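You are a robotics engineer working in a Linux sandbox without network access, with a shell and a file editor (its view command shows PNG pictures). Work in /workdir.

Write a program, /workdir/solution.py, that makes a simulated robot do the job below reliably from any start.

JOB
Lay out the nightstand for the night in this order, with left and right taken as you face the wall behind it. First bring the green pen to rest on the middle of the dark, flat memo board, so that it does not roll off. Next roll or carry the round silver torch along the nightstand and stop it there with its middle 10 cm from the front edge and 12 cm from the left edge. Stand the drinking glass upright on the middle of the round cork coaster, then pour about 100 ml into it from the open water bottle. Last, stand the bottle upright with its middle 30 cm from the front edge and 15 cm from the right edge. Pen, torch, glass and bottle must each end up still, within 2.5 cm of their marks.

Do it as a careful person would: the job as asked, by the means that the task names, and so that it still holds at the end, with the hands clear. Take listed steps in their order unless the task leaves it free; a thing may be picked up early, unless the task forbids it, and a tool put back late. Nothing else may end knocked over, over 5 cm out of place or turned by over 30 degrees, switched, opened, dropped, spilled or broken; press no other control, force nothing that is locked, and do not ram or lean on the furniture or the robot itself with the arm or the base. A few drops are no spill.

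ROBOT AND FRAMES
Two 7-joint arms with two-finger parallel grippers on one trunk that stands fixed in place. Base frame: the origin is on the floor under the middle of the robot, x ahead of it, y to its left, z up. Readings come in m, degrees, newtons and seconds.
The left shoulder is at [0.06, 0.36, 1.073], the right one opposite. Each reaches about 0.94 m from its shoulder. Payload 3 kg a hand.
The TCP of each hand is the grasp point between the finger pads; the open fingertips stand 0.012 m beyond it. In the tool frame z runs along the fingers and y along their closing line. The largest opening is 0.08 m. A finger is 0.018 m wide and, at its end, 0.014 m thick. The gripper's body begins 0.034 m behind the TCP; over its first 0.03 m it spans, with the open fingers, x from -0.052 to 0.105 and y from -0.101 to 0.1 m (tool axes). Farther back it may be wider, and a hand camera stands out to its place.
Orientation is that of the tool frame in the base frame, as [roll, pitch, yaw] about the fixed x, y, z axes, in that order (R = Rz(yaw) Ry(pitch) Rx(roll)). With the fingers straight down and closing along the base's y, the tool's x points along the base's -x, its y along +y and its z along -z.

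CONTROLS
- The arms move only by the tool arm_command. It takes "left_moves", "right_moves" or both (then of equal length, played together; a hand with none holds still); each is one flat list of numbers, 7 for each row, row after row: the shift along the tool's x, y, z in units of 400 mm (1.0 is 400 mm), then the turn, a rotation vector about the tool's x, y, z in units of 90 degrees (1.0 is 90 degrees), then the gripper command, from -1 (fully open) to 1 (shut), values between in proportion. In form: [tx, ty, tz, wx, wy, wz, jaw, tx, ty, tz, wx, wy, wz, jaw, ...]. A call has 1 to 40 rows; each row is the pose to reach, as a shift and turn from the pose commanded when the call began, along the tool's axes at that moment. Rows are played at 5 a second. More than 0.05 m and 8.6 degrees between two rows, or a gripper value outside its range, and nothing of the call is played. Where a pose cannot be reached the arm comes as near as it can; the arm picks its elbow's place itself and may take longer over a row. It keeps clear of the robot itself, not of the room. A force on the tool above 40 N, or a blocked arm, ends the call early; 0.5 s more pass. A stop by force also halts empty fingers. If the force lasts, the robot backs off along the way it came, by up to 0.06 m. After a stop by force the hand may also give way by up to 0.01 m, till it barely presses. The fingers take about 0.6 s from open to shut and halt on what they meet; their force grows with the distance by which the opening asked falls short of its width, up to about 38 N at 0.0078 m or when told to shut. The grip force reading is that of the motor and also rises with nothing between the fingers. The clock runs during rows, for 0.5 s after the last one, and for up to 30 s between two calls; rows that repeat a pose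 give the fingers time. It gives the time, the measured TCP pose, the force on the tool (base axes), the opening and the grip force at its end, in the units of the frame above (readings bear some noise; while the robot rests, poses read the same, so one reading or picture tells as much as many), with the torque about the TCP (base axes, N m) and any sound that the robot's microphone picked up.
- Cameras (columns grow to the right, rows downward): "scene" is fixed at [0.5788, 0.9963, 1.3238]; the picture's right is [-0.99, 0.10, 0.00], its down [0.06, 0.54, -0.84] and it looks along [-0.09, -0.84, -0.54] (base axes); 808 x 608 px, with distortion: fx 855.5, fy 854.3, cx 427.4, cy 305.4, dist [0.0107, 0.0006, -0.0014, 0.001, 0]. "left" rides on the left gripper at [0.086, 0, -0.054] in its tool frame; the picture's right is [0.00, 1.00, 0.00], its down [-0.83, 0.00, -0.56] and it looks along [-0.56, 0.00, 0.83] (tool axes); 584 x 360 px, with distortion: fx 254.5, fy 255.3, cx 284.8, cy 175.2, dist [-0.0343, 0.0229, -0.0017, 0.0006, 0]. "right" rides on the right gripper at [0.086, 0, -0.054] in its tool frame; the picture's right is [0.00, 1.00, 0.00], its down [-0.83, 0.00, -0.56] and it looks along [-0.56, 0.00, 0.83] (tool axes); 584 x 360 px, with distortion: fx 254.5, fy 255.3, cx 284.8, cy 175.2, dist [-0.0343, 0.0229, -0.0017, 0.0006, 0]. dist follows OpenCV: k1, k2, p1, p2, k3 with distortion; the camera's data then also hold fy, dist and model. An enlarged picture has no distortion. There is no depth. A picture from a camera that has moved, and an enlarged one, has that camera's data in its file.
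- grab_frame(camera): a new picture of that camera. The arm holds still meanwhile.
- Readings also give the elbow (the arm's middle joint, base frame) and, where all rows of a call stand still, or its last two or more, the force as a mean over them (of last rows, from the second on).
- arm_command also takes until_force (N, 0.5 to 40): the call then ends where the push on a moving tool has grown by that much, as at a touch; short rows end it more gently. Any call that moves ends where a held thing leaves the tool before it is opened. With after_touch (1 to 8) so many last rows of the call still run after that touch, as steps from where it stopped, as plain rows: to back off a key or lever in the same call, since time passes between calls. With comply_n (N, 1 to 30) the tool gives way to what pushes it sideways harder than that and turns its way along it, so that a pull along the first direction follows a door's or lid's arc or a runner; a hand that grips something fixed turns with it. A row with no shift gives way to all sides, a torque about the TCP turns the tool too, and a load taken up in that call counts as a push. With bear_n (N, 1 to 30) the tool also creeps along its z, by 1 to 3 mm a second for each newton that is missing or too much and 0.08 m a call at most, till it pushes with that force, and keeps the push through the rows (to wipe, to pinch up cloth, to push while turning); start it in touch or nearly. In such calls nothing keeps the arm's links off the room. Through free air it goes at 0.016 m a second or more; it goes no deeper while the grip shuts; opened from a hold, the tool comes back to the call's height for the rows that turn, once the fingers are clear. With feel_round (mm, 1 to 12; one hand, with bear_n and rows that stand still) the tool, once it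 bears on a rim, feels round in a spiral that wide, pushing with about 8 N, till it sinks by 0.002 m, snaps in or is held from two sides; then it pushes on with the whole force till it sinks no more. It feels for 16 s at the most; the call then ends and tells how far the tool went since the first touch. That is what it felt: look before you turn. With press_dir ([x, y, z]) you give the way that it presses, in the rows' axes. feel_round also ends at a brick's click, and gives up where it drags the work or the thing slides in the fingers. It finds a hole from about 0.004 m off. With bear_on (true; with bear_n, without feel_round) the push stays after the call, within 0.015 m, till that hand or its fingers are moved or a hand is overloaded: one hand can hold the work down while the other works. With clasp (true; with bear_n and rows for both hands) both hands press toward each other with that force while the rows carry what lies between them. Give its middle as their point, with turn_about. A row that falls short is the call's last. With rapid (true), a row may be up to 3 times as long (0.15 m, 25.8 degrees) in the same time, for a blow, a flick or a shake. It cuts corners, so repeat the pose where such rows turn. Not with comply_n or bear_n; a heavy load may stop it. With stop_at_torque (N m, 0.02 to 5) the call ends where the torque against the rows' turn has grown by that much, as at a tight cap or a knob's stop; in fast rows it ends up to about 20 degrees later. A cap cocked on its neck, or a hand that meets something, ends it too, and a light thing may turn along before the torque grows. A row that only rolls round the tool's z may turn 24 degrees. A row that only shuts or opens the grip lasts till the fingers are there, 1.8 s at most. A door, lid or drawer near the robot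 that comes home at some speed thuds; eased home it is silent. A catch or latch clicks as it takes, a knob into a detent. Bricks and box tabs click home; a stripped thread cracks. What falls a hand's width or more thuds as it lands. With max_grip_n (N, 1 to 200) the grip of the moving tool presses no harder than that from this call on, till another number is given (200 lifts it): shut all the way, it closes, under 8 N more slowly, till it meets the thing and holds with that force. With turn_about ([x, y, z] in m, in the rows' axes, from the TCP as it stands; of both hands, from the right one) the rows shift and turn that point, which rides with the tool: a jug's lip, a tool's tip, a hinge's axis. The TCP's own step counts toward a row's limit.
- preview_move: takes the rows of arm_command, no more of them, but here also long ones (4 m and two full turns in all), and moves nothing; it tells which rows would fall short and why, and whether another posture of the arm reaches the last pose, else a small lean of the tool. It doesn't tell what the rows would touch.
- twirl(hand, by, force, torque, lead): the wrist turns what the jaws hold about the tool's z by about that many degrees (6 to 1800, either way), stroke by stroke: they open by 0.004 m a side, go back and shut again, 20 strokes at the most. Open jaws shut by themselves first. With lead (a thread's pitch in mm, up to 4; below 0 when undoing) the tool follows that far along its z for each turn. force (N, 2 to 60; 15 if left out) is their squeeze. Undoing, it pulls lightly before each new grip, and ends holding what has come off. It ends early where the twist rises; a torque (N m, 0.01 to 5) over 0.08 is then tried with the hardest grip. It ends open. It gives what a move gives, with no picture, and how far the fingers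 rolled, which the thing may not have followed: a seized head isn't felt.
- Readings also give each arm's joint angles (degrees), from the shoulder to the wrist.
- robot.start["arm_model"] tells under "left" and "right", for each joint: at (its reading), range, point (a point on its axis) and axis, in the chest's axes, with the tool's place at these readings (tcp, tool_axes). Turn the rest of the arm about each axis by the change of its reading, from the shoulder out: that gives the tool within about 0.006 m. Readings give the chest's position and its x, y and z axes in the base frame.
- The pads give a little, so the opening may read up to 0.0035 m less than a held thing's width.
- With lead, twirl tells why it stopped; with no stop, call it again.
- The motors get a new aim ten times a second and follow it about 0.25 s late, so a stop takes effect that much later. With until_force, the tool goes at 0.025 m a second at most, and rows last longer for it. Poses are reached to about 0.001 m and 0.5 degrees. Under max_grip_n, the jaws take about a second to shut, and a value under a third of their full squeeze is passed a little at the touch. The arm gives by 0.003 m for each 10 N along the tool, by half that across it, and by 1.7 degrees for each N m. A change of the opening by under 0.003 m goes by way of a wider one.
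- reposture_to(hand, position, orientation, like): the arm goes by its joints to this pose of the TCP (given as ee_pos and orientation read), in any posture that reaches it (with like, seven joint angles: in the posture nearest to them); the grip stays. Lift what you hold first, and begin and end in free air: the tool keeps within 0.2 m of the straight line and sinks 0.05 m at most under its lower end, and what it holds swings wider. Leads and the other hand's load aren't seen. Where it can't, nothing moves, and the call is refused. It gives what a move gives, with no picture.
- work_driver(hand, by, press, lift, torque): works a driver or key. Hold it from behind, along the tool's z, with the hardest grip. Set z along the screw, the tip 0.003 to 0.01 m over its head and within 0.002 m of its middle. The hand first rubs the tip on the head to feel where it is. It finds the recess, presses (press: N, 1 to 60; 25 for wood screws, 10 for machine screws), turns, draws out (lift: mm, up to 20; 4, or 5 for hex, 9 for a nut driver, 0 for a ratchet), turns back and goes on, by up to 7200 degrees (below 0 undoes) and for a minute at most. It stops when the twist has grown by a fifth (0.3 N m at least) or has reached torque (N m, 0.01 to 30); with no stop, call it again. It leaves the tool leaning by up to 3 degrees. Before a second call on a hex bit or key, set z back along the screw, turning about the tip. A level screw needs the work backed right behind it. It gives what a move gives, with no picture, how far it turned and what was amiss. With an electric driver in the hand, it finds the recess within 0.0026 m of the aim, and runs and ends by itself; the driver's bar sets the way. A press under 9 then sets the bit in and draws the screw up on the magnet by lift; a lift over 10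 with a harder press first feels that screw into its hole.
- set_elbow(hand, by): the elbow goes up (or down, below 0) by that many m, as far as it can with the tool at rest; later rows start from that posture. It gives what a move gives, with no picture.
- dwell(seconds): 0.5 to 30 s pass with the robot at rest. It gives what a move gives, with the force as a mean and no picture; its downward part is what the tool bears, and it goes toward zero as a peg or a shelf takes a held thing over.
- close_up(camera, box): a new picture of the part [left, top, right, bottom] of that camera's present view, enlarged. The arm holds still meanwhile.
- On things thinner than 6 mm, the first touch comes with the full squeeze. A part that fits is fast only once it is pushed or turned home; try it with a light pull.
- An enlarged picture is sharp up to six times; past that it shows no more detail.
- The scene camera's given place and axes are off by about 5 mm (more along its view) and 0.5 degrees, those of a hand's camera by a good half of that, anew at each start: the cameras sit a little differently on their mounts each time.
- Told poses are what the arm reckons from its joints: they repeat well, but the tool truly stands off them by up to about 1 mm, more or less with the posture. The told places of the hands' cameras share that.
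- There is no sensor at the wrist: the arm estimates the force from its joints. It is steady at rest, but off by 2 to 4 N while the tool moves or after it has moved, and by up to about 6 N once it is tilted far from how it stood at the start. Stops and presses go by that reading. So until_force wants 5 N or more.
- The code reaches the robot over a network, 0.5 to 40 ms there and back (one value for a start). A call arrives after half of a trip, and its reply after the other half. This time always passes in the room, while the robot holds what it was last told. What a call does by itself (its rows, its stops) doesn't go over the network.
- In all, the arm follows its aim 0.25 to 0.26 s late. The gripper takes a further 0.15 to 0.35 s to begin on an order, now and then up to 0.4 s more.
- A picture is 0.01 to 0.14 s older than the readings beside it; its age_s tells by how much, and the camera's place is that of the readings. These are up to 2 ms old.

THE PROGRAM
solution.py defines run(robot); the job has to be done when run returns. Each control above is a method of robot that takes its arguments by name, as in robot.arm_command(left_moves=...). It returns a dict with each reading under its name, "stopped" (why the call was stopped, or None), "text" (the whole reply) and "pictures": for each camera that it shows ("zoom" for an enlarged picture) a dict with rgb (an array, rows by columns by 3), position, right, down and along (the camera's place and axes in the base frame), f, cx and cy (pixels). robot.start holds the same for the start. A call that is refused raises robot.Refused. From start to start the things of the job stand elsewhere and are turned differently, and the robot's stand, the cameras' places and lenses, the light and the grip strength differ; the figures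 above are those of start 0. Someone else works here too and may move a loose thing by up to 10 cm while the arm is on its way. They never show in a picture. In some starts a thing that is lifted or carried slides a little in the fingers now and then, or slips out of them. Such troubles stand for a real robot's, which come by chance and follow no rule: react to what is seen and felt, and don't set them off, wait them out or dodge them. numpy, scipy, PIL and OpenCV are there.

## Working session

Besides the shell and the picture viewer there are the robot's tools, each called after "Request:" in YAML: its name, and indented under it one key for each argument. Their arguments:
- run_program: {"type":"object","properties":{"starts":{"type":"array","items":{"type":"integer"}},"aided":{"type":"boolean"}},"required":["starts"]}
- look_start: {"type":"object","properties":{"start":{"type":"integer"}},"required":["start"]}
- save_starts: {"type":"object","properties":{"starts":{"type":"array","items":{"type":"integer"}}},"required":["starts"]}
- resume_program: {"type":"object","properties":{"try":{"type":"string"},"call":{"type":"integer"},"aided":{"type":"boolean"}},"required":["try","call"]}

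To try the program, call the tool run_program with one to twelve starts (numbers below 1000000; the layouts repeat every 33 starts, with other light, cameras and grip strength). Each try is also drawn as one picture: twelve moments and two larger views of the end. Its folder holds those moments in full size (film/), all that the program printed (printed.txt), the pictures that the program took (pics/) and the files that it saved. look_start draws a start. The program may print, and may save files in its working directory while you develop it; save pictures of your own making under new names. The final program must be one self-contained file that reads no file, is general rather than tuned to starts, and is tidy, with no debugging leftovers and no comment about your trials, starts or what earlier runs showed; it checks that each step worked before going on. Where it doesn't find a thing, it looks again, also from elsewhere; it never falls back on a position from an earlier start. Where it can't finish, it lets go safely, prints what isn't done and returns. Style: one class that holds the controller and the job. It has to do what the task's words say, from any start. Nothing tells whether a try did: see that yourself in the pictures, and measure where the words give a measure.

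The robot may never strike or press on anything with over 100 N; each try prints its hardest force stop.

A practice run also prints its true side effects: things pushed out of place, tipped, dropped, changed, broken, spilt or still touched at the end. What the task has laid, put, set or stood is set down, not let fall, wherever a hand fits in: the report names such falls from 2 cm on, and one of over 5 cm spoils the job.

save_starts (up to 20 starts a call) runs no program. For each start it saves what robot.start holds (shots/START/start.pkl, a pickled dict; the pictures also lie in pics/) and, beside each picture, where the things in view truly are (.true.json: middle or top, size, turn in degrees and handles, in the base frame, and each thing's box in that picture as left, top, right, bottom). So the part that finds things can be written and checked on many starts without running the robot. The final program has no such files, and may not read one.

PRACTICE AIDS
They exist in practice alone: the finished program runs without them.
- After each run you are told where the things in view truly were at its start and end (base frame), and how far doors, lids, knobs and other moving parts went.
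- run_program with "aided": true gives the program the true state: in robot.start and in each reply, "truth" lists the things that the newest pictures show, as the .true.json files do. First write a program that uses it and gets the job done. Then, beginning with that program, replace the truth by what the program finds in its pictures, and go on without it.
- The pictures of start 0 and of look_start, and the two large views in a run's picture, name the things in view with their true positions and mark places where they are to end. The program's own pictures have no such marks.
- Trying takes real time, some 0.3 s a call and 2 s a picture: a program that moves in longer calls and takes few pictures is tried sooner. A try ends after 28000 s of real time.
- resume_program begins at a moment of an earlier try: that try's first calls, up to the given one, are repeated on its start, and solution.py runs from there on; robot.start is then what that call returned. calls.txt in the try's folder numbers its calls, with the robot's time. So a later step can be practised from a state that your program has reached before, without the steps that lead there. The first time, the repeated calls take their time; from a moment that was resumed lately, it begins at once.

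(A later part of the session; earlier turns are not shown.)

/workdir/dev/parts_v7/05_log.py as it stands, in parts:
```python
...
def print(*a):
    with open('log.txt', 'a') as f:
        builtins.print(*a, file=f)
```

Request:
resume_program:
  try: "047_start50082"
  call: 83

```text
start 50082: the program ran to its end; ended at 150 s after 0 calls; force stops 0; side effects: water is still touched; picture: runs/048_start50082/film.png
truly, at the start (base frame, m): pen middle [0.599, 0.23, 0.555], turned -90.0 degrees; memo board middle [0.59, -0.1, 0.554], turned 0.0 degrees; torch middle [0.485, 0.192, 0.572], turned -90.0 degrees; nightstand top top [0.64, 0.076, 0.55], turned -90.0 degrees; tumbler middle [0.73, -0.058, 0.596], turned 166.0 degrees; coaster middle [0.64, 0.06, 0.553], turned -90.0 degrees; water bottle middle [0.792, 0.06, 0.637], turned 44.0 degrees; do-not-disturb switch middle [0.842, 0.246, 0.823], turned to -3.5 degrees (shut -4.0, open 4.0); make-up-room switch middle [0.842, 0.212, 0.823], turned to -3.5 degrees (shut -4.0, open 4.0); left lamp switch middle [0.842, 0.16, 0.823], turned to -3.5 degrees (shut -4.0, open 4.0); right lamp switch middle [0.842, 0.126, 0.823], turned to -3.5 degrees (shut -4.0, open 4.0); master switch middle [0.842, 0.057, 0.823], turned to 3.5 degrees (shut -4.0, open 4.0); telephone handset middle [0.732, 0.261, 0.602], turned -90.0 degrees; telephone key star middle [0.678, 0.214, 0.583], slid to -0.0 (shut 0.0, open 0.002); telephone redial key middle [0.656, 0.211, 0.581], slid to -0.0 (shut 0.0, open 0.002); telephone key 7 middle [0.696, 0.214, 0.585], slid to -0.0 (shut 0.0, open 0.002)
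truly, at the end (base frame, m): pen middle [0.59, -0.101, 0.562], turned -105.0 degrees; memo board middle [0.591, -0.101, 0.554], turned 0.0 degrees; torch middle [0.538, 0.231, 0.572], turned -61.0 degrees; nightstand top top [0.64, 0.076, 0.55], turned -90.0 degrees; tumbler middle [0.639, 0.063, 0.602], turned 165.0 degrees; coaster middle [0.64, 0.06, 0.553], turned -90.0 degrees; water bottle middle [0.796, 0.059, 0.66], turned 44.0 degrees; master switch middle [0.842, 0.057, 0.823], turned to 3.5 degrees (shut -4.0, open 4.0); right lamp switch middle [0.842, 0.126, 0.823], turned to -3.5 degrees (shut -4.0, open 4.0); left lamp switch middle [0.842, 0.16, 0.823], turned to -3.5 degrees (shut -4.0, open 4.0); make-up-room switch middle [0.842, 0.212, 0.823], turned to -3.5 degrees (shut -4.0, open 4.0); taxi key middle [0.753, 0.162, 0.592], slid to -0.0 (shut 0.0, open 0.002); telephone flash key middle [0.72, 0.158, 0.588], slid to -0.0 (shut 0.0, open 0.002); wake-up call key middle [0.753, 0.18, 0.592], slid to -0.0 (shut 0.0, open 0.002); telephone key 3 middle [0.731, 0.177, 0.589], slid to -0.0 (shut 0.0, open 0.002); housekeeping key middle [0.753, 0.198, 0.592], slid to -0.0 (shut 0.0, open 0.002)
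truly, parts that move: do-not-disturb switch turns from -4 (shut) to 4 (open) degrees: -3.5 at the start, -3.5 to -3.5 on the way, -3.5 at the end; make-up-room switch turns from -4 (shut) to 4 (open) degrees: -3.5 at the start, -3.5 to -3.5 on the way, -3.5 at the end; left lamp switch turns from -4 (shut) to 4 (open) degrees: -3.5 at the start, -3.5 to -3.5 on the way, -3.5 at the end; right lamp switch turns from -4 (shut) to 4 (open) degrees: -3.5 at the start, -3.5 to -3.5 on the way, -3.5 at the end; master switch turns from -4 (shut) to 4 (open) degrees: 3.5 at the start, 3.5 to 3.5 on the way, 3.5 at the end; telephone key star slides from 0 (shut) to 2 (open) mm: -0 at the start, -0 to -0 on the way, -0 at the end; telephone redial key slides from 0 (shut) to 2 (open) mm: -0 at the start, -0 to -0 on the way, -0 at the end; telephone key 7 slides from 0 (shut) to 2 (open) mm: -0 at the start, -0 to -0 on the way, -0 at the end
{'stopped': None, 'time_s': 149.9, 'left_ee_pos': [0.7919, 0.06, 0.7429], 'left_contact_force': [-0.2, -1.4, -3.5], 'left_gripper_width': 0.0245, 'left_grasp_force': 34.5, 'right_ee_pos': [0.5223, -0.1951, 0.9998], 'right_contact_force': [0.0, -2.6, 1.3], 'right_gripper_width': 0.0799, 'right_grasp_force': 0.0}
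time_s: 149.9
left_ee_pos: [0.7919, 0.06, 0.7429]
left_orientation: [179.9, 29.9, 165.3]
left_contact_force: [-0.2, -1.4, -3.5]
left_torque: [0.06, -0.11, 0.01]
left_gripper_width: 0.0245
left_grasp_force: 34.5
left_joint angles: [32.8, 64.4, -11.2, 80.0, 17.7, 7.3, -1.2]
left_elbow: [0.3381, 0.2, 1.1369]
right_ee_pos: [0.5223, -0.1951, 0.9998]
right_orientation: [159.9, 0.0, -169.9]
right_contact_force: [0.0, -2.6, 1.3]
right_torque: [0.22, -0.04, 0.02]
right_gripper_width: 0.0799
right_grasp_force: 0.0
right_joint angles: [17.6, -4.5, -3.3, 136.1, 26.2, 49.9, -13.1]
right_elbow: [0.1159, -0.3472, 1.3941]
left joints allow a turn about the tool's z of: [260.0, -150.0]
chest position: [0.0002, 0.0, 1.0728]
chest axes: [[1.0, 0.0, -0.0001], [0.0, 1.0, 0.0], [0.0001, 0.0, 1.0]]
```

Request:
resume_program:
  try: "047_start50082"
  call: 84

```text
start 50082: the program ran to its end; ended at 152 s after 0 calls; force stops 0; side effects: water bottle was let fall 2 cm into its place; picture: runs/049_start50082/film.png
truly, at the start (base frame, m): pen middle [0.599, 0.23, 0.555], turned -90.0 degrees; memo board middle [0.59, -0.1, 0.554], turned 0.0 degrees; torch middle [0.485, 0.192, 0.572], turned -90.0 degrees; nightstand top top [0.64, 0.076, 0.55], turned -90.0 degrees; tumbler middle [0.73, -0.058, 0.596], turned 166.0 degrees; coaster middle [0.64, 0.06, 0.553], turned -90.0 degrees; water bottle middle [0.792, 0.06, 0.637], turned 44.0 degrees; do-not-disturb switch middle [0.842, 0.246, 0.823], turned to -3.5 degrees (shut -4.0, open 4.0); make-up-room switch middle [0.842, 0.212, 0.823], turned to -3.5 degrees (shut -4.0, open 4.0); left lamp switch middle [0.842, 0.16, 0.823], turned to -3.5 degrees (shut -4.0, open 4.0); right lamp switch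 middle [0.842, 0.126, 0.823], turned to -3.5 degrees (shut -4.0, open 4.0); master switch middle [0.842, 0.057, 0.823], turned to 3.5 degrees (shut -4.0, open 4.0); telephone handset middle [0.732, 0.261, 0.602], turned -90.0 degrees; telephone key star middle [0.678, 0.214, 0.583], slid to -0.0 (shut 0.0, open 0.002); telephone redial key middle [0.656, 0.211, 0.581], slid to -0.0 (shut 0.0, open 0.002); telephone key 7 middle [0.696, 0.214, 0.585], slid to -0.0 (shut 0.0, open 0.002)
truly, at the end (base frame, m): pen middle [0.59, -0.101, 0.562], turned -105.0 degrees; memo board middle [0.591, -0.101, 0.554], turned 0.0 degrees; torch middle [0.538, 0.231, 0.572], turned -61.0 degrees; nightstand top top [0.64, 0.076, 0.55], turned -90.0 degrees; tumbler middle [0.639, 0.063, 0.602], turned 165.0 degrees; coaster middle [0.64, 0.06, 0.553], turned -90.0 degrees; water bottle middle [0.774, 0.047, 0.637], turned 38.0 degrees; master switch middle [0.842, 0.057, 0.823], turned to 3.5 degrees (shut -4.0, open 4.0); right lamp switch middle [0.842, 0.126, 0.823], turned to -3.5 degrees (shut -4.0, open 4.0); left lamp switch middle [0.842, 0.16, 0.823], turned to -3.5 degrees (shut -4.0, open 4.0); taxi key middle [0.753, 0.162, 0.592], slid to -0.0 (shut 0.0, open 0.002); telephone flash key middle [0.72, 0.158, 0.588], slid to -0.0 (shut 0.0, open 0.002); telephone mute key middle [0.69, 0.158, 0.585], slid to -0.0 (shut 0.0, open 0.002); lid middle [0.81, -0.12, 0.557], turned -90.0 degrees; telephone key 3 middle [0.731, 0.177, 0.589], slid to -0.0 (shut 0.0, open 0.002); wake-up call key middle [0.753, 0.18, 0.592], slid to -0.0 (shut 0.0, open 0.002)
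truly, parts that move: do-not-disturb switch turns from -4 (shut) to 4 (open) degrees: -3.5 at the start, -3.5 to -3.5 on the way, -3.5 at the end; make-up-room switch turns from -4 (shut) to 4 (open) degrees: -3.5 at the start, -3.5 to -3.5 on the way, -3.5 at the end; left lamp switch turns from -4 (shut) to 4 (open) degrees: -3.5 at the start, -3.5 to -3.5 on the way, -3.5 at the end; right lamp switch turns from -4 (shut) to 4 (open) degrees: -3.5 at the start, -3.5 to -3.5 on the way, -3.5 at the end; master switch turns from -4 (shut) to 4 (open) degrees: 3.5 at the start, 3.5 to 3.5 on the way, 3.5 at the end; telephone key star slides from 0 (shut) to 2 (open) mm: -0 at the start, -0 to -0 on the way, -0 at the end; telephone redial key slides from 0 (shut) to 2 (open) mm: -0 at the start, -0 to -0 on the way, -0 at the end; telephone key 7 slides from 0 (shut) to 2 (open) mm: -0 at the start, -0 to -0 on the way, -0 at the end
{'stopped': 'stopped in row 8 (left hand): the held thing left the tool; the commanded pose is now the measured one', 'time_s': 151.9, 'left_ee_pos': [0.7409, 0.0011, 0.7431], 'left_contact_force': [-0.5, -1.6, -0.4], 'left_gripper_width': 0.0, 'left_grasp_force': 24.3, 'right_ee_pos': [0.522, -0.1954, 0.9999], 'right_contact_force': [-0.4, -2.7, 1.1], 'right_gripper_width': 0.0799, 'right_grasp_force': 0.0}
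time_s: 151.9
left_ee_pos: [0.7409, 0.0011, 0.7431]
left_orientation: [-179.8, 30.0, 164.8]
left_contact_force: [-0.5, -1.6, -0.4]
left_torque: [0.09, -0.05, 0.08]
left_gripper_width: 0.0
left_grasp_force: 24.3
left_joint angles: [42.6, 62.1, -14.9, 86.3, 21.7, 4.7, 2.4]
left_elbow: [0.3071, 0.161, 1.1509]
right_ee_pos: [0.522, -0.1954, 0.9999]
right_orientation: [159.9, 0.0, -169.9]
right_contact_force: [-0.4, -2.7, 1.1]
right_torque: [0.31, -0.06, -0.01]
right_gripper_width: 0.0799
right_grasp_force: 0.0
right_joint angles: [17.6, -4.5, -3.2, 136.1, 26.2, 49.9, -13.1]
right_elbow: [0.1159, -0.3472, 1.3941]
left joints allow a turn about the tool's z of: [270.0, -140.0]
chest position: [-0.0001, -0.0003, 1.0728]
chest axes: [[1.0, -0.0001, 0.0002], [0.0001, 1.0, 0.0003], [-0.0002, -0.0003, 1.0]]
stopped in row 8 (left hand): the held thing left the tool; the commanded pose is now the me
```

```bash
cd /workdir; cp dev/final_v5.py solution.py; cmp solution.py runs/047_start50082/solution.py && echo restored
```

```text
restored
```

```bash
cd /workdir; python3 - <<'E'
import glob,re
for run in sorted(glob.glob('runs/04[567]_*')):
    c=[l.split() for l in open(run+'/calls.txt')]
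    s=''.join({'arm_command':'a','close_up':'c','dwell':'d','reposture_to':'r'}.get(x[3],'?') for x in c)
    t=[float(x[1]) for x in c]
    goes=list(re.finditer('cc+',s)); out=[]
    for a,b in zip(goes,goes[1:]):
        seg=s[a.end():b.start()]
        if len(seg)<4 or 'd' in seg or seg.count('c')>7: continue
        m=re.match(r'(?:[ar]+c)+?[ar]+c(?:ac|aac)(?:ac|aac)',seg)
        # calls after the third look on the way in
        looks=[i for i,ch in enumerate(seg) if ch=='c']
        tail=seg[looks[-1]+1:] if looks else seg
        carried=len(looks)>=5 and seg[looks[-2]+1:looks[-1]].count('a')>=3
        n=len(tail)
        if (carried and n<5) or (not carried and n<8):
            i0=a.end()+(looks[-1]+1 if looks else 0)
            out.append(f"[{a.end()+1}:{seg} "+' '.join('%.1f'%(t[i]-t[i-1]) for i in range(i0,b.start()))+']')
    if out: print(run[-5:],*out)
E
```

```text
50032 [32:aacaa 3.8 0.7]
50041 [117:acaacacacaa 2.2 4.7]
50059 [11:acaacacacaaaaa 5.0 1.1 2.1 3.8 0.7]
50033 [53:aacaacacaa 1.8 3.5] [108:acaaacacacaa 2.2 4.7]
50045 [11:acaacacaaa 1.8 3.1 0.7]
50054 [11:acaacacacaaaa 2.5 1.1 2.4 4.4]
50064 [32:acaacacacaaaaaaa 1.6 1.8 2.1 2.3 0.8 4.1 1.4]
50076 [32:acaacacacaaaaaaa 1.6 1.7 1.7 0.9 2.3 2.4 0.7]
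50082 [73:acaacacacaaaaaa 2.1 2.2 2.0 2.3 0.7 3.0]
```

```bash
cd /workdir; cmp solution.py dev/final_v5.py && cat > solution.py <<'E'
def run(robot):
    s = robot.start
    print({k: s[k] for k in s if k.endswith(('ee_pos', 'gripper_width')) or k in ('time_s', 'stopped')})
E
```

```text
(no output)
```

Request:
resume_program:
  try: "047_start50064"
  call: 43

```text
start 50064: the program ran to its end; ended at 66 s after 0 calls; force stops 0; side effects: torch is still touched; picture: runs/050_start50064/film.png
truly, at the start (base frame, m): pen middle [0.596, 0.143, 0.555], turned -90.0 degrees; memo board middle [0.59, -0.15, 0.554], turned 0.0 degrees; torch middle [0.496, -0.095, 0.572], turned -90.0 degrees; nightstand top top [0.64, 0.026, 0.55], turned -90.0 degrees; tumbler middle [0.81, -0.056, 0.596], turned 11.0 degrees; coaster middle [0.64, 0.01, 0.553], turned -90.0 degrees; water bottle middle [0.759, 0.051, 0.637], turned -102.0 degrees; make-up-room switch middle [0.842, 0.162, 0.823], turned to -3.5 degrees (shut -4.0, open 4.0); do-not-disturb switch middle [0.842, 0.196, 0.823], turned to -3.5 degrees (shut -4.0, open 4.0); left lamp switch middle [0.842, 0.11, 0.823], turned to -3.5 degrees (shut -4.0, open 4.0); right lamp switch middle [0.842, 0.076, 0.823], turned to -3.5 degrees (shut -4.0, open 4.0); master switch middle [0.842, 0.007, 0.823], turned to 3.5 degrees (shut -4.0, open 4.0); tote bag middle [0.535, -0.588, 0.724]; telephone redial key middle [0.656, 0.161, 0.581], slid to -0.0 (shut 0.0, open 0.002); telephone speaker key middle [0.656, 0.124, 0.581], slid to -0.0 (shut 0.0, open 0.002); telephone key star middle [0.678, 0.164, 0.583], slid to -0.0 (shut 0.0, open 0.002)
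truly, at the end (base frame, m): pen middle [0.592, -0.15, 0.562], turned -121.0 degrees; memo board middle [0.591, -0.15, 0.554], turned -1.0 degrees; torch middle [0.521, -0.008, 0.571], turned -90.0 degrees; nightstand top top [0.64, 0.026, 0.55], turned -90.0 degrees; tumbler middle [0.81, -0.056, 0.596], turned 11.0 degrees; coaster middle [0.64, 0.01, 0.553], turned -90.0 degrees; water bottle middle [0.759, 0.051, 0.637], turned -102.0 degrees; telephone speaker key middle [0.656, 0.124, 0.581], slid to -0.0 (shut 0.0, open 0.002); nightstand drawer middle [0.604, 0.026, 0.434], slid to 0.0 (shut 0.0, open 0.27); telephone key hash middle [0.678, 0.127, 0.583], slid to -0.0 (shut 0.0, open 0.002); telephone mute key middle [0.69, 0.108, 0.585], slid to -0.0 (shut 0.0, open 0.002); telephone redial key middle [0.656, 0.161, 0.581], slid to -0.0 (shut 0.0, open 0.002); telephone key 0 middle [0.678, 0.145, 0.583], slid to -0.0 (shut 0.0, open 0.002); telephone key 9 middle [0.696, 0.127, 0.585], slid to -0.0 (shut 0.0, open 0.002); telephone key star middle [0.678, 0.164, 0.583], slid to -0.0 (shut 0.0, open 0.002); telephone key 8 middle [0.696, 0.145, 0.585], slid to -0.0 (shut 0.0, open 0.002)
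truly, parts that move: make-up-room switch turns from -4 (shut) to 4 (open) degrees: -3.5 at the start, -3.5 to -3.5 on the way, -3.5 at the end; do-not-disturb switch turns from -4 (shut) to 4 (open) degrees: -3.5 at the start, -3.5 to -3.5 on the way, -3.5 at the end; left lamp switch turns from -4 (shut) to 4 (open) degrees: -3.5 at the start, -3.5 to -3.5 on the way, -3.5 at the end; right lamp switch turns from -4 (shut) to 4 (open) degrees: -3.5 at the start, -3.5 to -3.5 on the way, -3.5 at the end; master switch turns from -4 (shut) to 4 (open) degrees: 3.5 at the start, 3.5 to 3.5 on the way, 3.5 at the end; telephone redial key slides from 0 (shut) to 2 (open) mm: -0 at the start, -0 to -0 on the way, -0 at the end; telephone speaker key slides from 0 (shut) to 2 (open) mm: -0 at the start, -0 to -0 on the way, -0 at the end; telephone key star slides from 0 (shut) to 2 (open) mm: -0 at the start, -0 to -0 on the way, -0 at the end
{'stopped': 'stopped in row 9 (right hand): the held thing left the tool; the commanded pose is now the measured one', 'time_s': 66.2, 'left_ee_pos': [0.5296, 0.3255, 0.9906], 'left_gripper_width': 0.0799, 'right_ee_pos': [0.508, 0.0195, 0.5938], 'right_gripper_width': 0.0}
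```

Request:
resume_program:
  try: "047_start50076"
  call: 44

```text
start 50076: the program ran to its end; ended at 67 s after 0 calls; force stops 0; side effects: torch is still touched; picture: runs/051_start50076/film.png
truly, at the start (base frame, m): pen middle [0.562, 0.006, 0.555], turned -90.0 degrees; memo board middle [0.533, -0.201, 0.554], turned 179.0 degrees; torch middle [0.499, 0.073, 0.572], turned -90.0 degrees; nightstand top top [0.64, -0.024, 0.55], turned -90.0 degrees; tumbler middle [0.712, -0.172, 0.596], turned 83.0 degrees; coaster middle [0.64, -0.04, 0.553], turned -90.0 degrees; water bottle middle [0.8, -0.058, 0.637], turned 57.0 degrees; do-not-disturb switch middle [0.842, 0.146, 0.823], turned to -3.5 degrees (shut -4.0, open 4.0); make-up-room switch middle [0.842, 0.112, 0.823], turned to -3.5 degrees (shut -4.0, open 4.0); left lamp switch middle [0.842, 0.06, 0.823], turned to -3.5 degrees (shut -4.0, open 4.0); right lamp switch middle [0.842, 0.026, 0.823], turned to -3.5 degrees (shut -4.0, open 4.0); master switch middle [0.842, -0.043, 0.823], turned to 3.5 degrees (shut -4.0, open 4.0); telephone handset middle [0.731, 0.161, 0.602], turned -90.0 degrees; telephone key 7 middle [0.696, 0.114, 0.585], slid to -0.0 (shut 0.0, open 0.002); telephone key 4 middle [0.713, 0.114, 0.587], slid to -0.0 (shut 0.0, open 0.002); telephone key star middle [0.678, 0.114, 0.583], slid to -0.0 (shut 0.0, open 0.002)
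truly, at the end (base frame, m): pen middle [0.53, -0.202, 0.562], turned -91.0 degrees; memo board middle [0.533, -0.201, 0.554], turned 179.0 degrees; torch middle [0.547, 0.131, 0.571], turned -65.0 degrees; nightstand top top [0.64, -0.024, 0.55], turned -90.0 degrees; tumbler middle [0.712, -0.172, 0.596], turned 83.0 degrees; coaster middle [0.64, -0.04, 0.553], turned -90.0 degrees; water bottle middle [0.8, -0.058, 0.637], turned 57.0 degrees; telephone redial key middle [0.656, 0.111, 0.581], slid to -0.0 (shut 0.0, open 0.002); telephone speaker key middle [0.656, 0.074, 0.581], slid to -0.0 (shut 0.0, open 0.002); telephone key star middle [0.678, 0.114, 0.583], slid to -0.0 (shut 0.0, open 0.002); handset cord middle [0.661, 0.223, 0.557]; telephone key 0 middle [0.678, 0.095, 0.583], slid to -0.0 (shut 0.0, open 0.002); telephone key hash middle [0.678, 0.077, 0.583], slid to -0.0 (shut 0.0, open 0.002); telephone key 7 middle [0.696, 0.114, 0.585], slid to -0.0 (shut 0.0, open 0.002); telephone key 8 middle [0.696, 0.095, 0.585], slid to -0.0 (shut 0.0, open 0.002); telephone key 9 middle [0.696, 0.077, 0.585], slid to -0.0 (shut 0.0, open 0.002)
truly, parts that move: do-not-disturb switch turns from -4 (shut) to 4 (open) degrees: -3.5 at the start, -3.5 to -3.5 on the way, -3.5 at the end; make-up-room switch turns from -4 (shut) to 4 (open) degrees: -3.5 at the start, -3.5 to -3.5 on the way, -3.5 at the end; left lamp switch turns from -4 (shut) to 4 (open) degrees: -3.5 at the start, -3.5 to -3.5 on the way, -3.5 at the end; right lamp switch turns from -4 (shut) to 4 (open) degrees: -3.5 at the start, -3.5 to -3.5 on the way, -3.5 at the end; master switch turns from -4 (shut) to 4 (open) degrees: 3.5 at the start, 3.5 to 3.5 on the way, 3.5 at the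 end; telephone key 7 slides from 0 (shut) to 2 (open) mm: -0 at the start, -0 to -0 on the way, -0 at the end; telephone key 4 slides from 0 (shut) to 2 (open) mm: -0 at the start, -0 to -0 on the way, -0 at the end; telephone key star slides from 0 (shut) to 2 (open) mm: -0 at the start, -0 to -0 on the way, -0 at the end
{'stopped': 'stopped in row 1 (left hand): the held thing left the tool; the commanded pose is now the measured one', 'time_s': 66.5, 'left_ee_pos': [0.5297, 0.1476, 0.5945], 'left_gripper_width': 0.0, 'right_ee_pos': [0.5291, -0.2954, 1.0001], 'right_gripper_width': 0.0798}
```

```bash
cd /workdir; cp dev/final_v5.py solution.py; cmp solution.py runs/047_start50082/solution.py && echo restored; python3 -c "import ast;ast.parse(open('solution.py').read())"; grep -nE "open\(|truth|DEV|imwrite|pickle" solution.py
```

```text
restored
```

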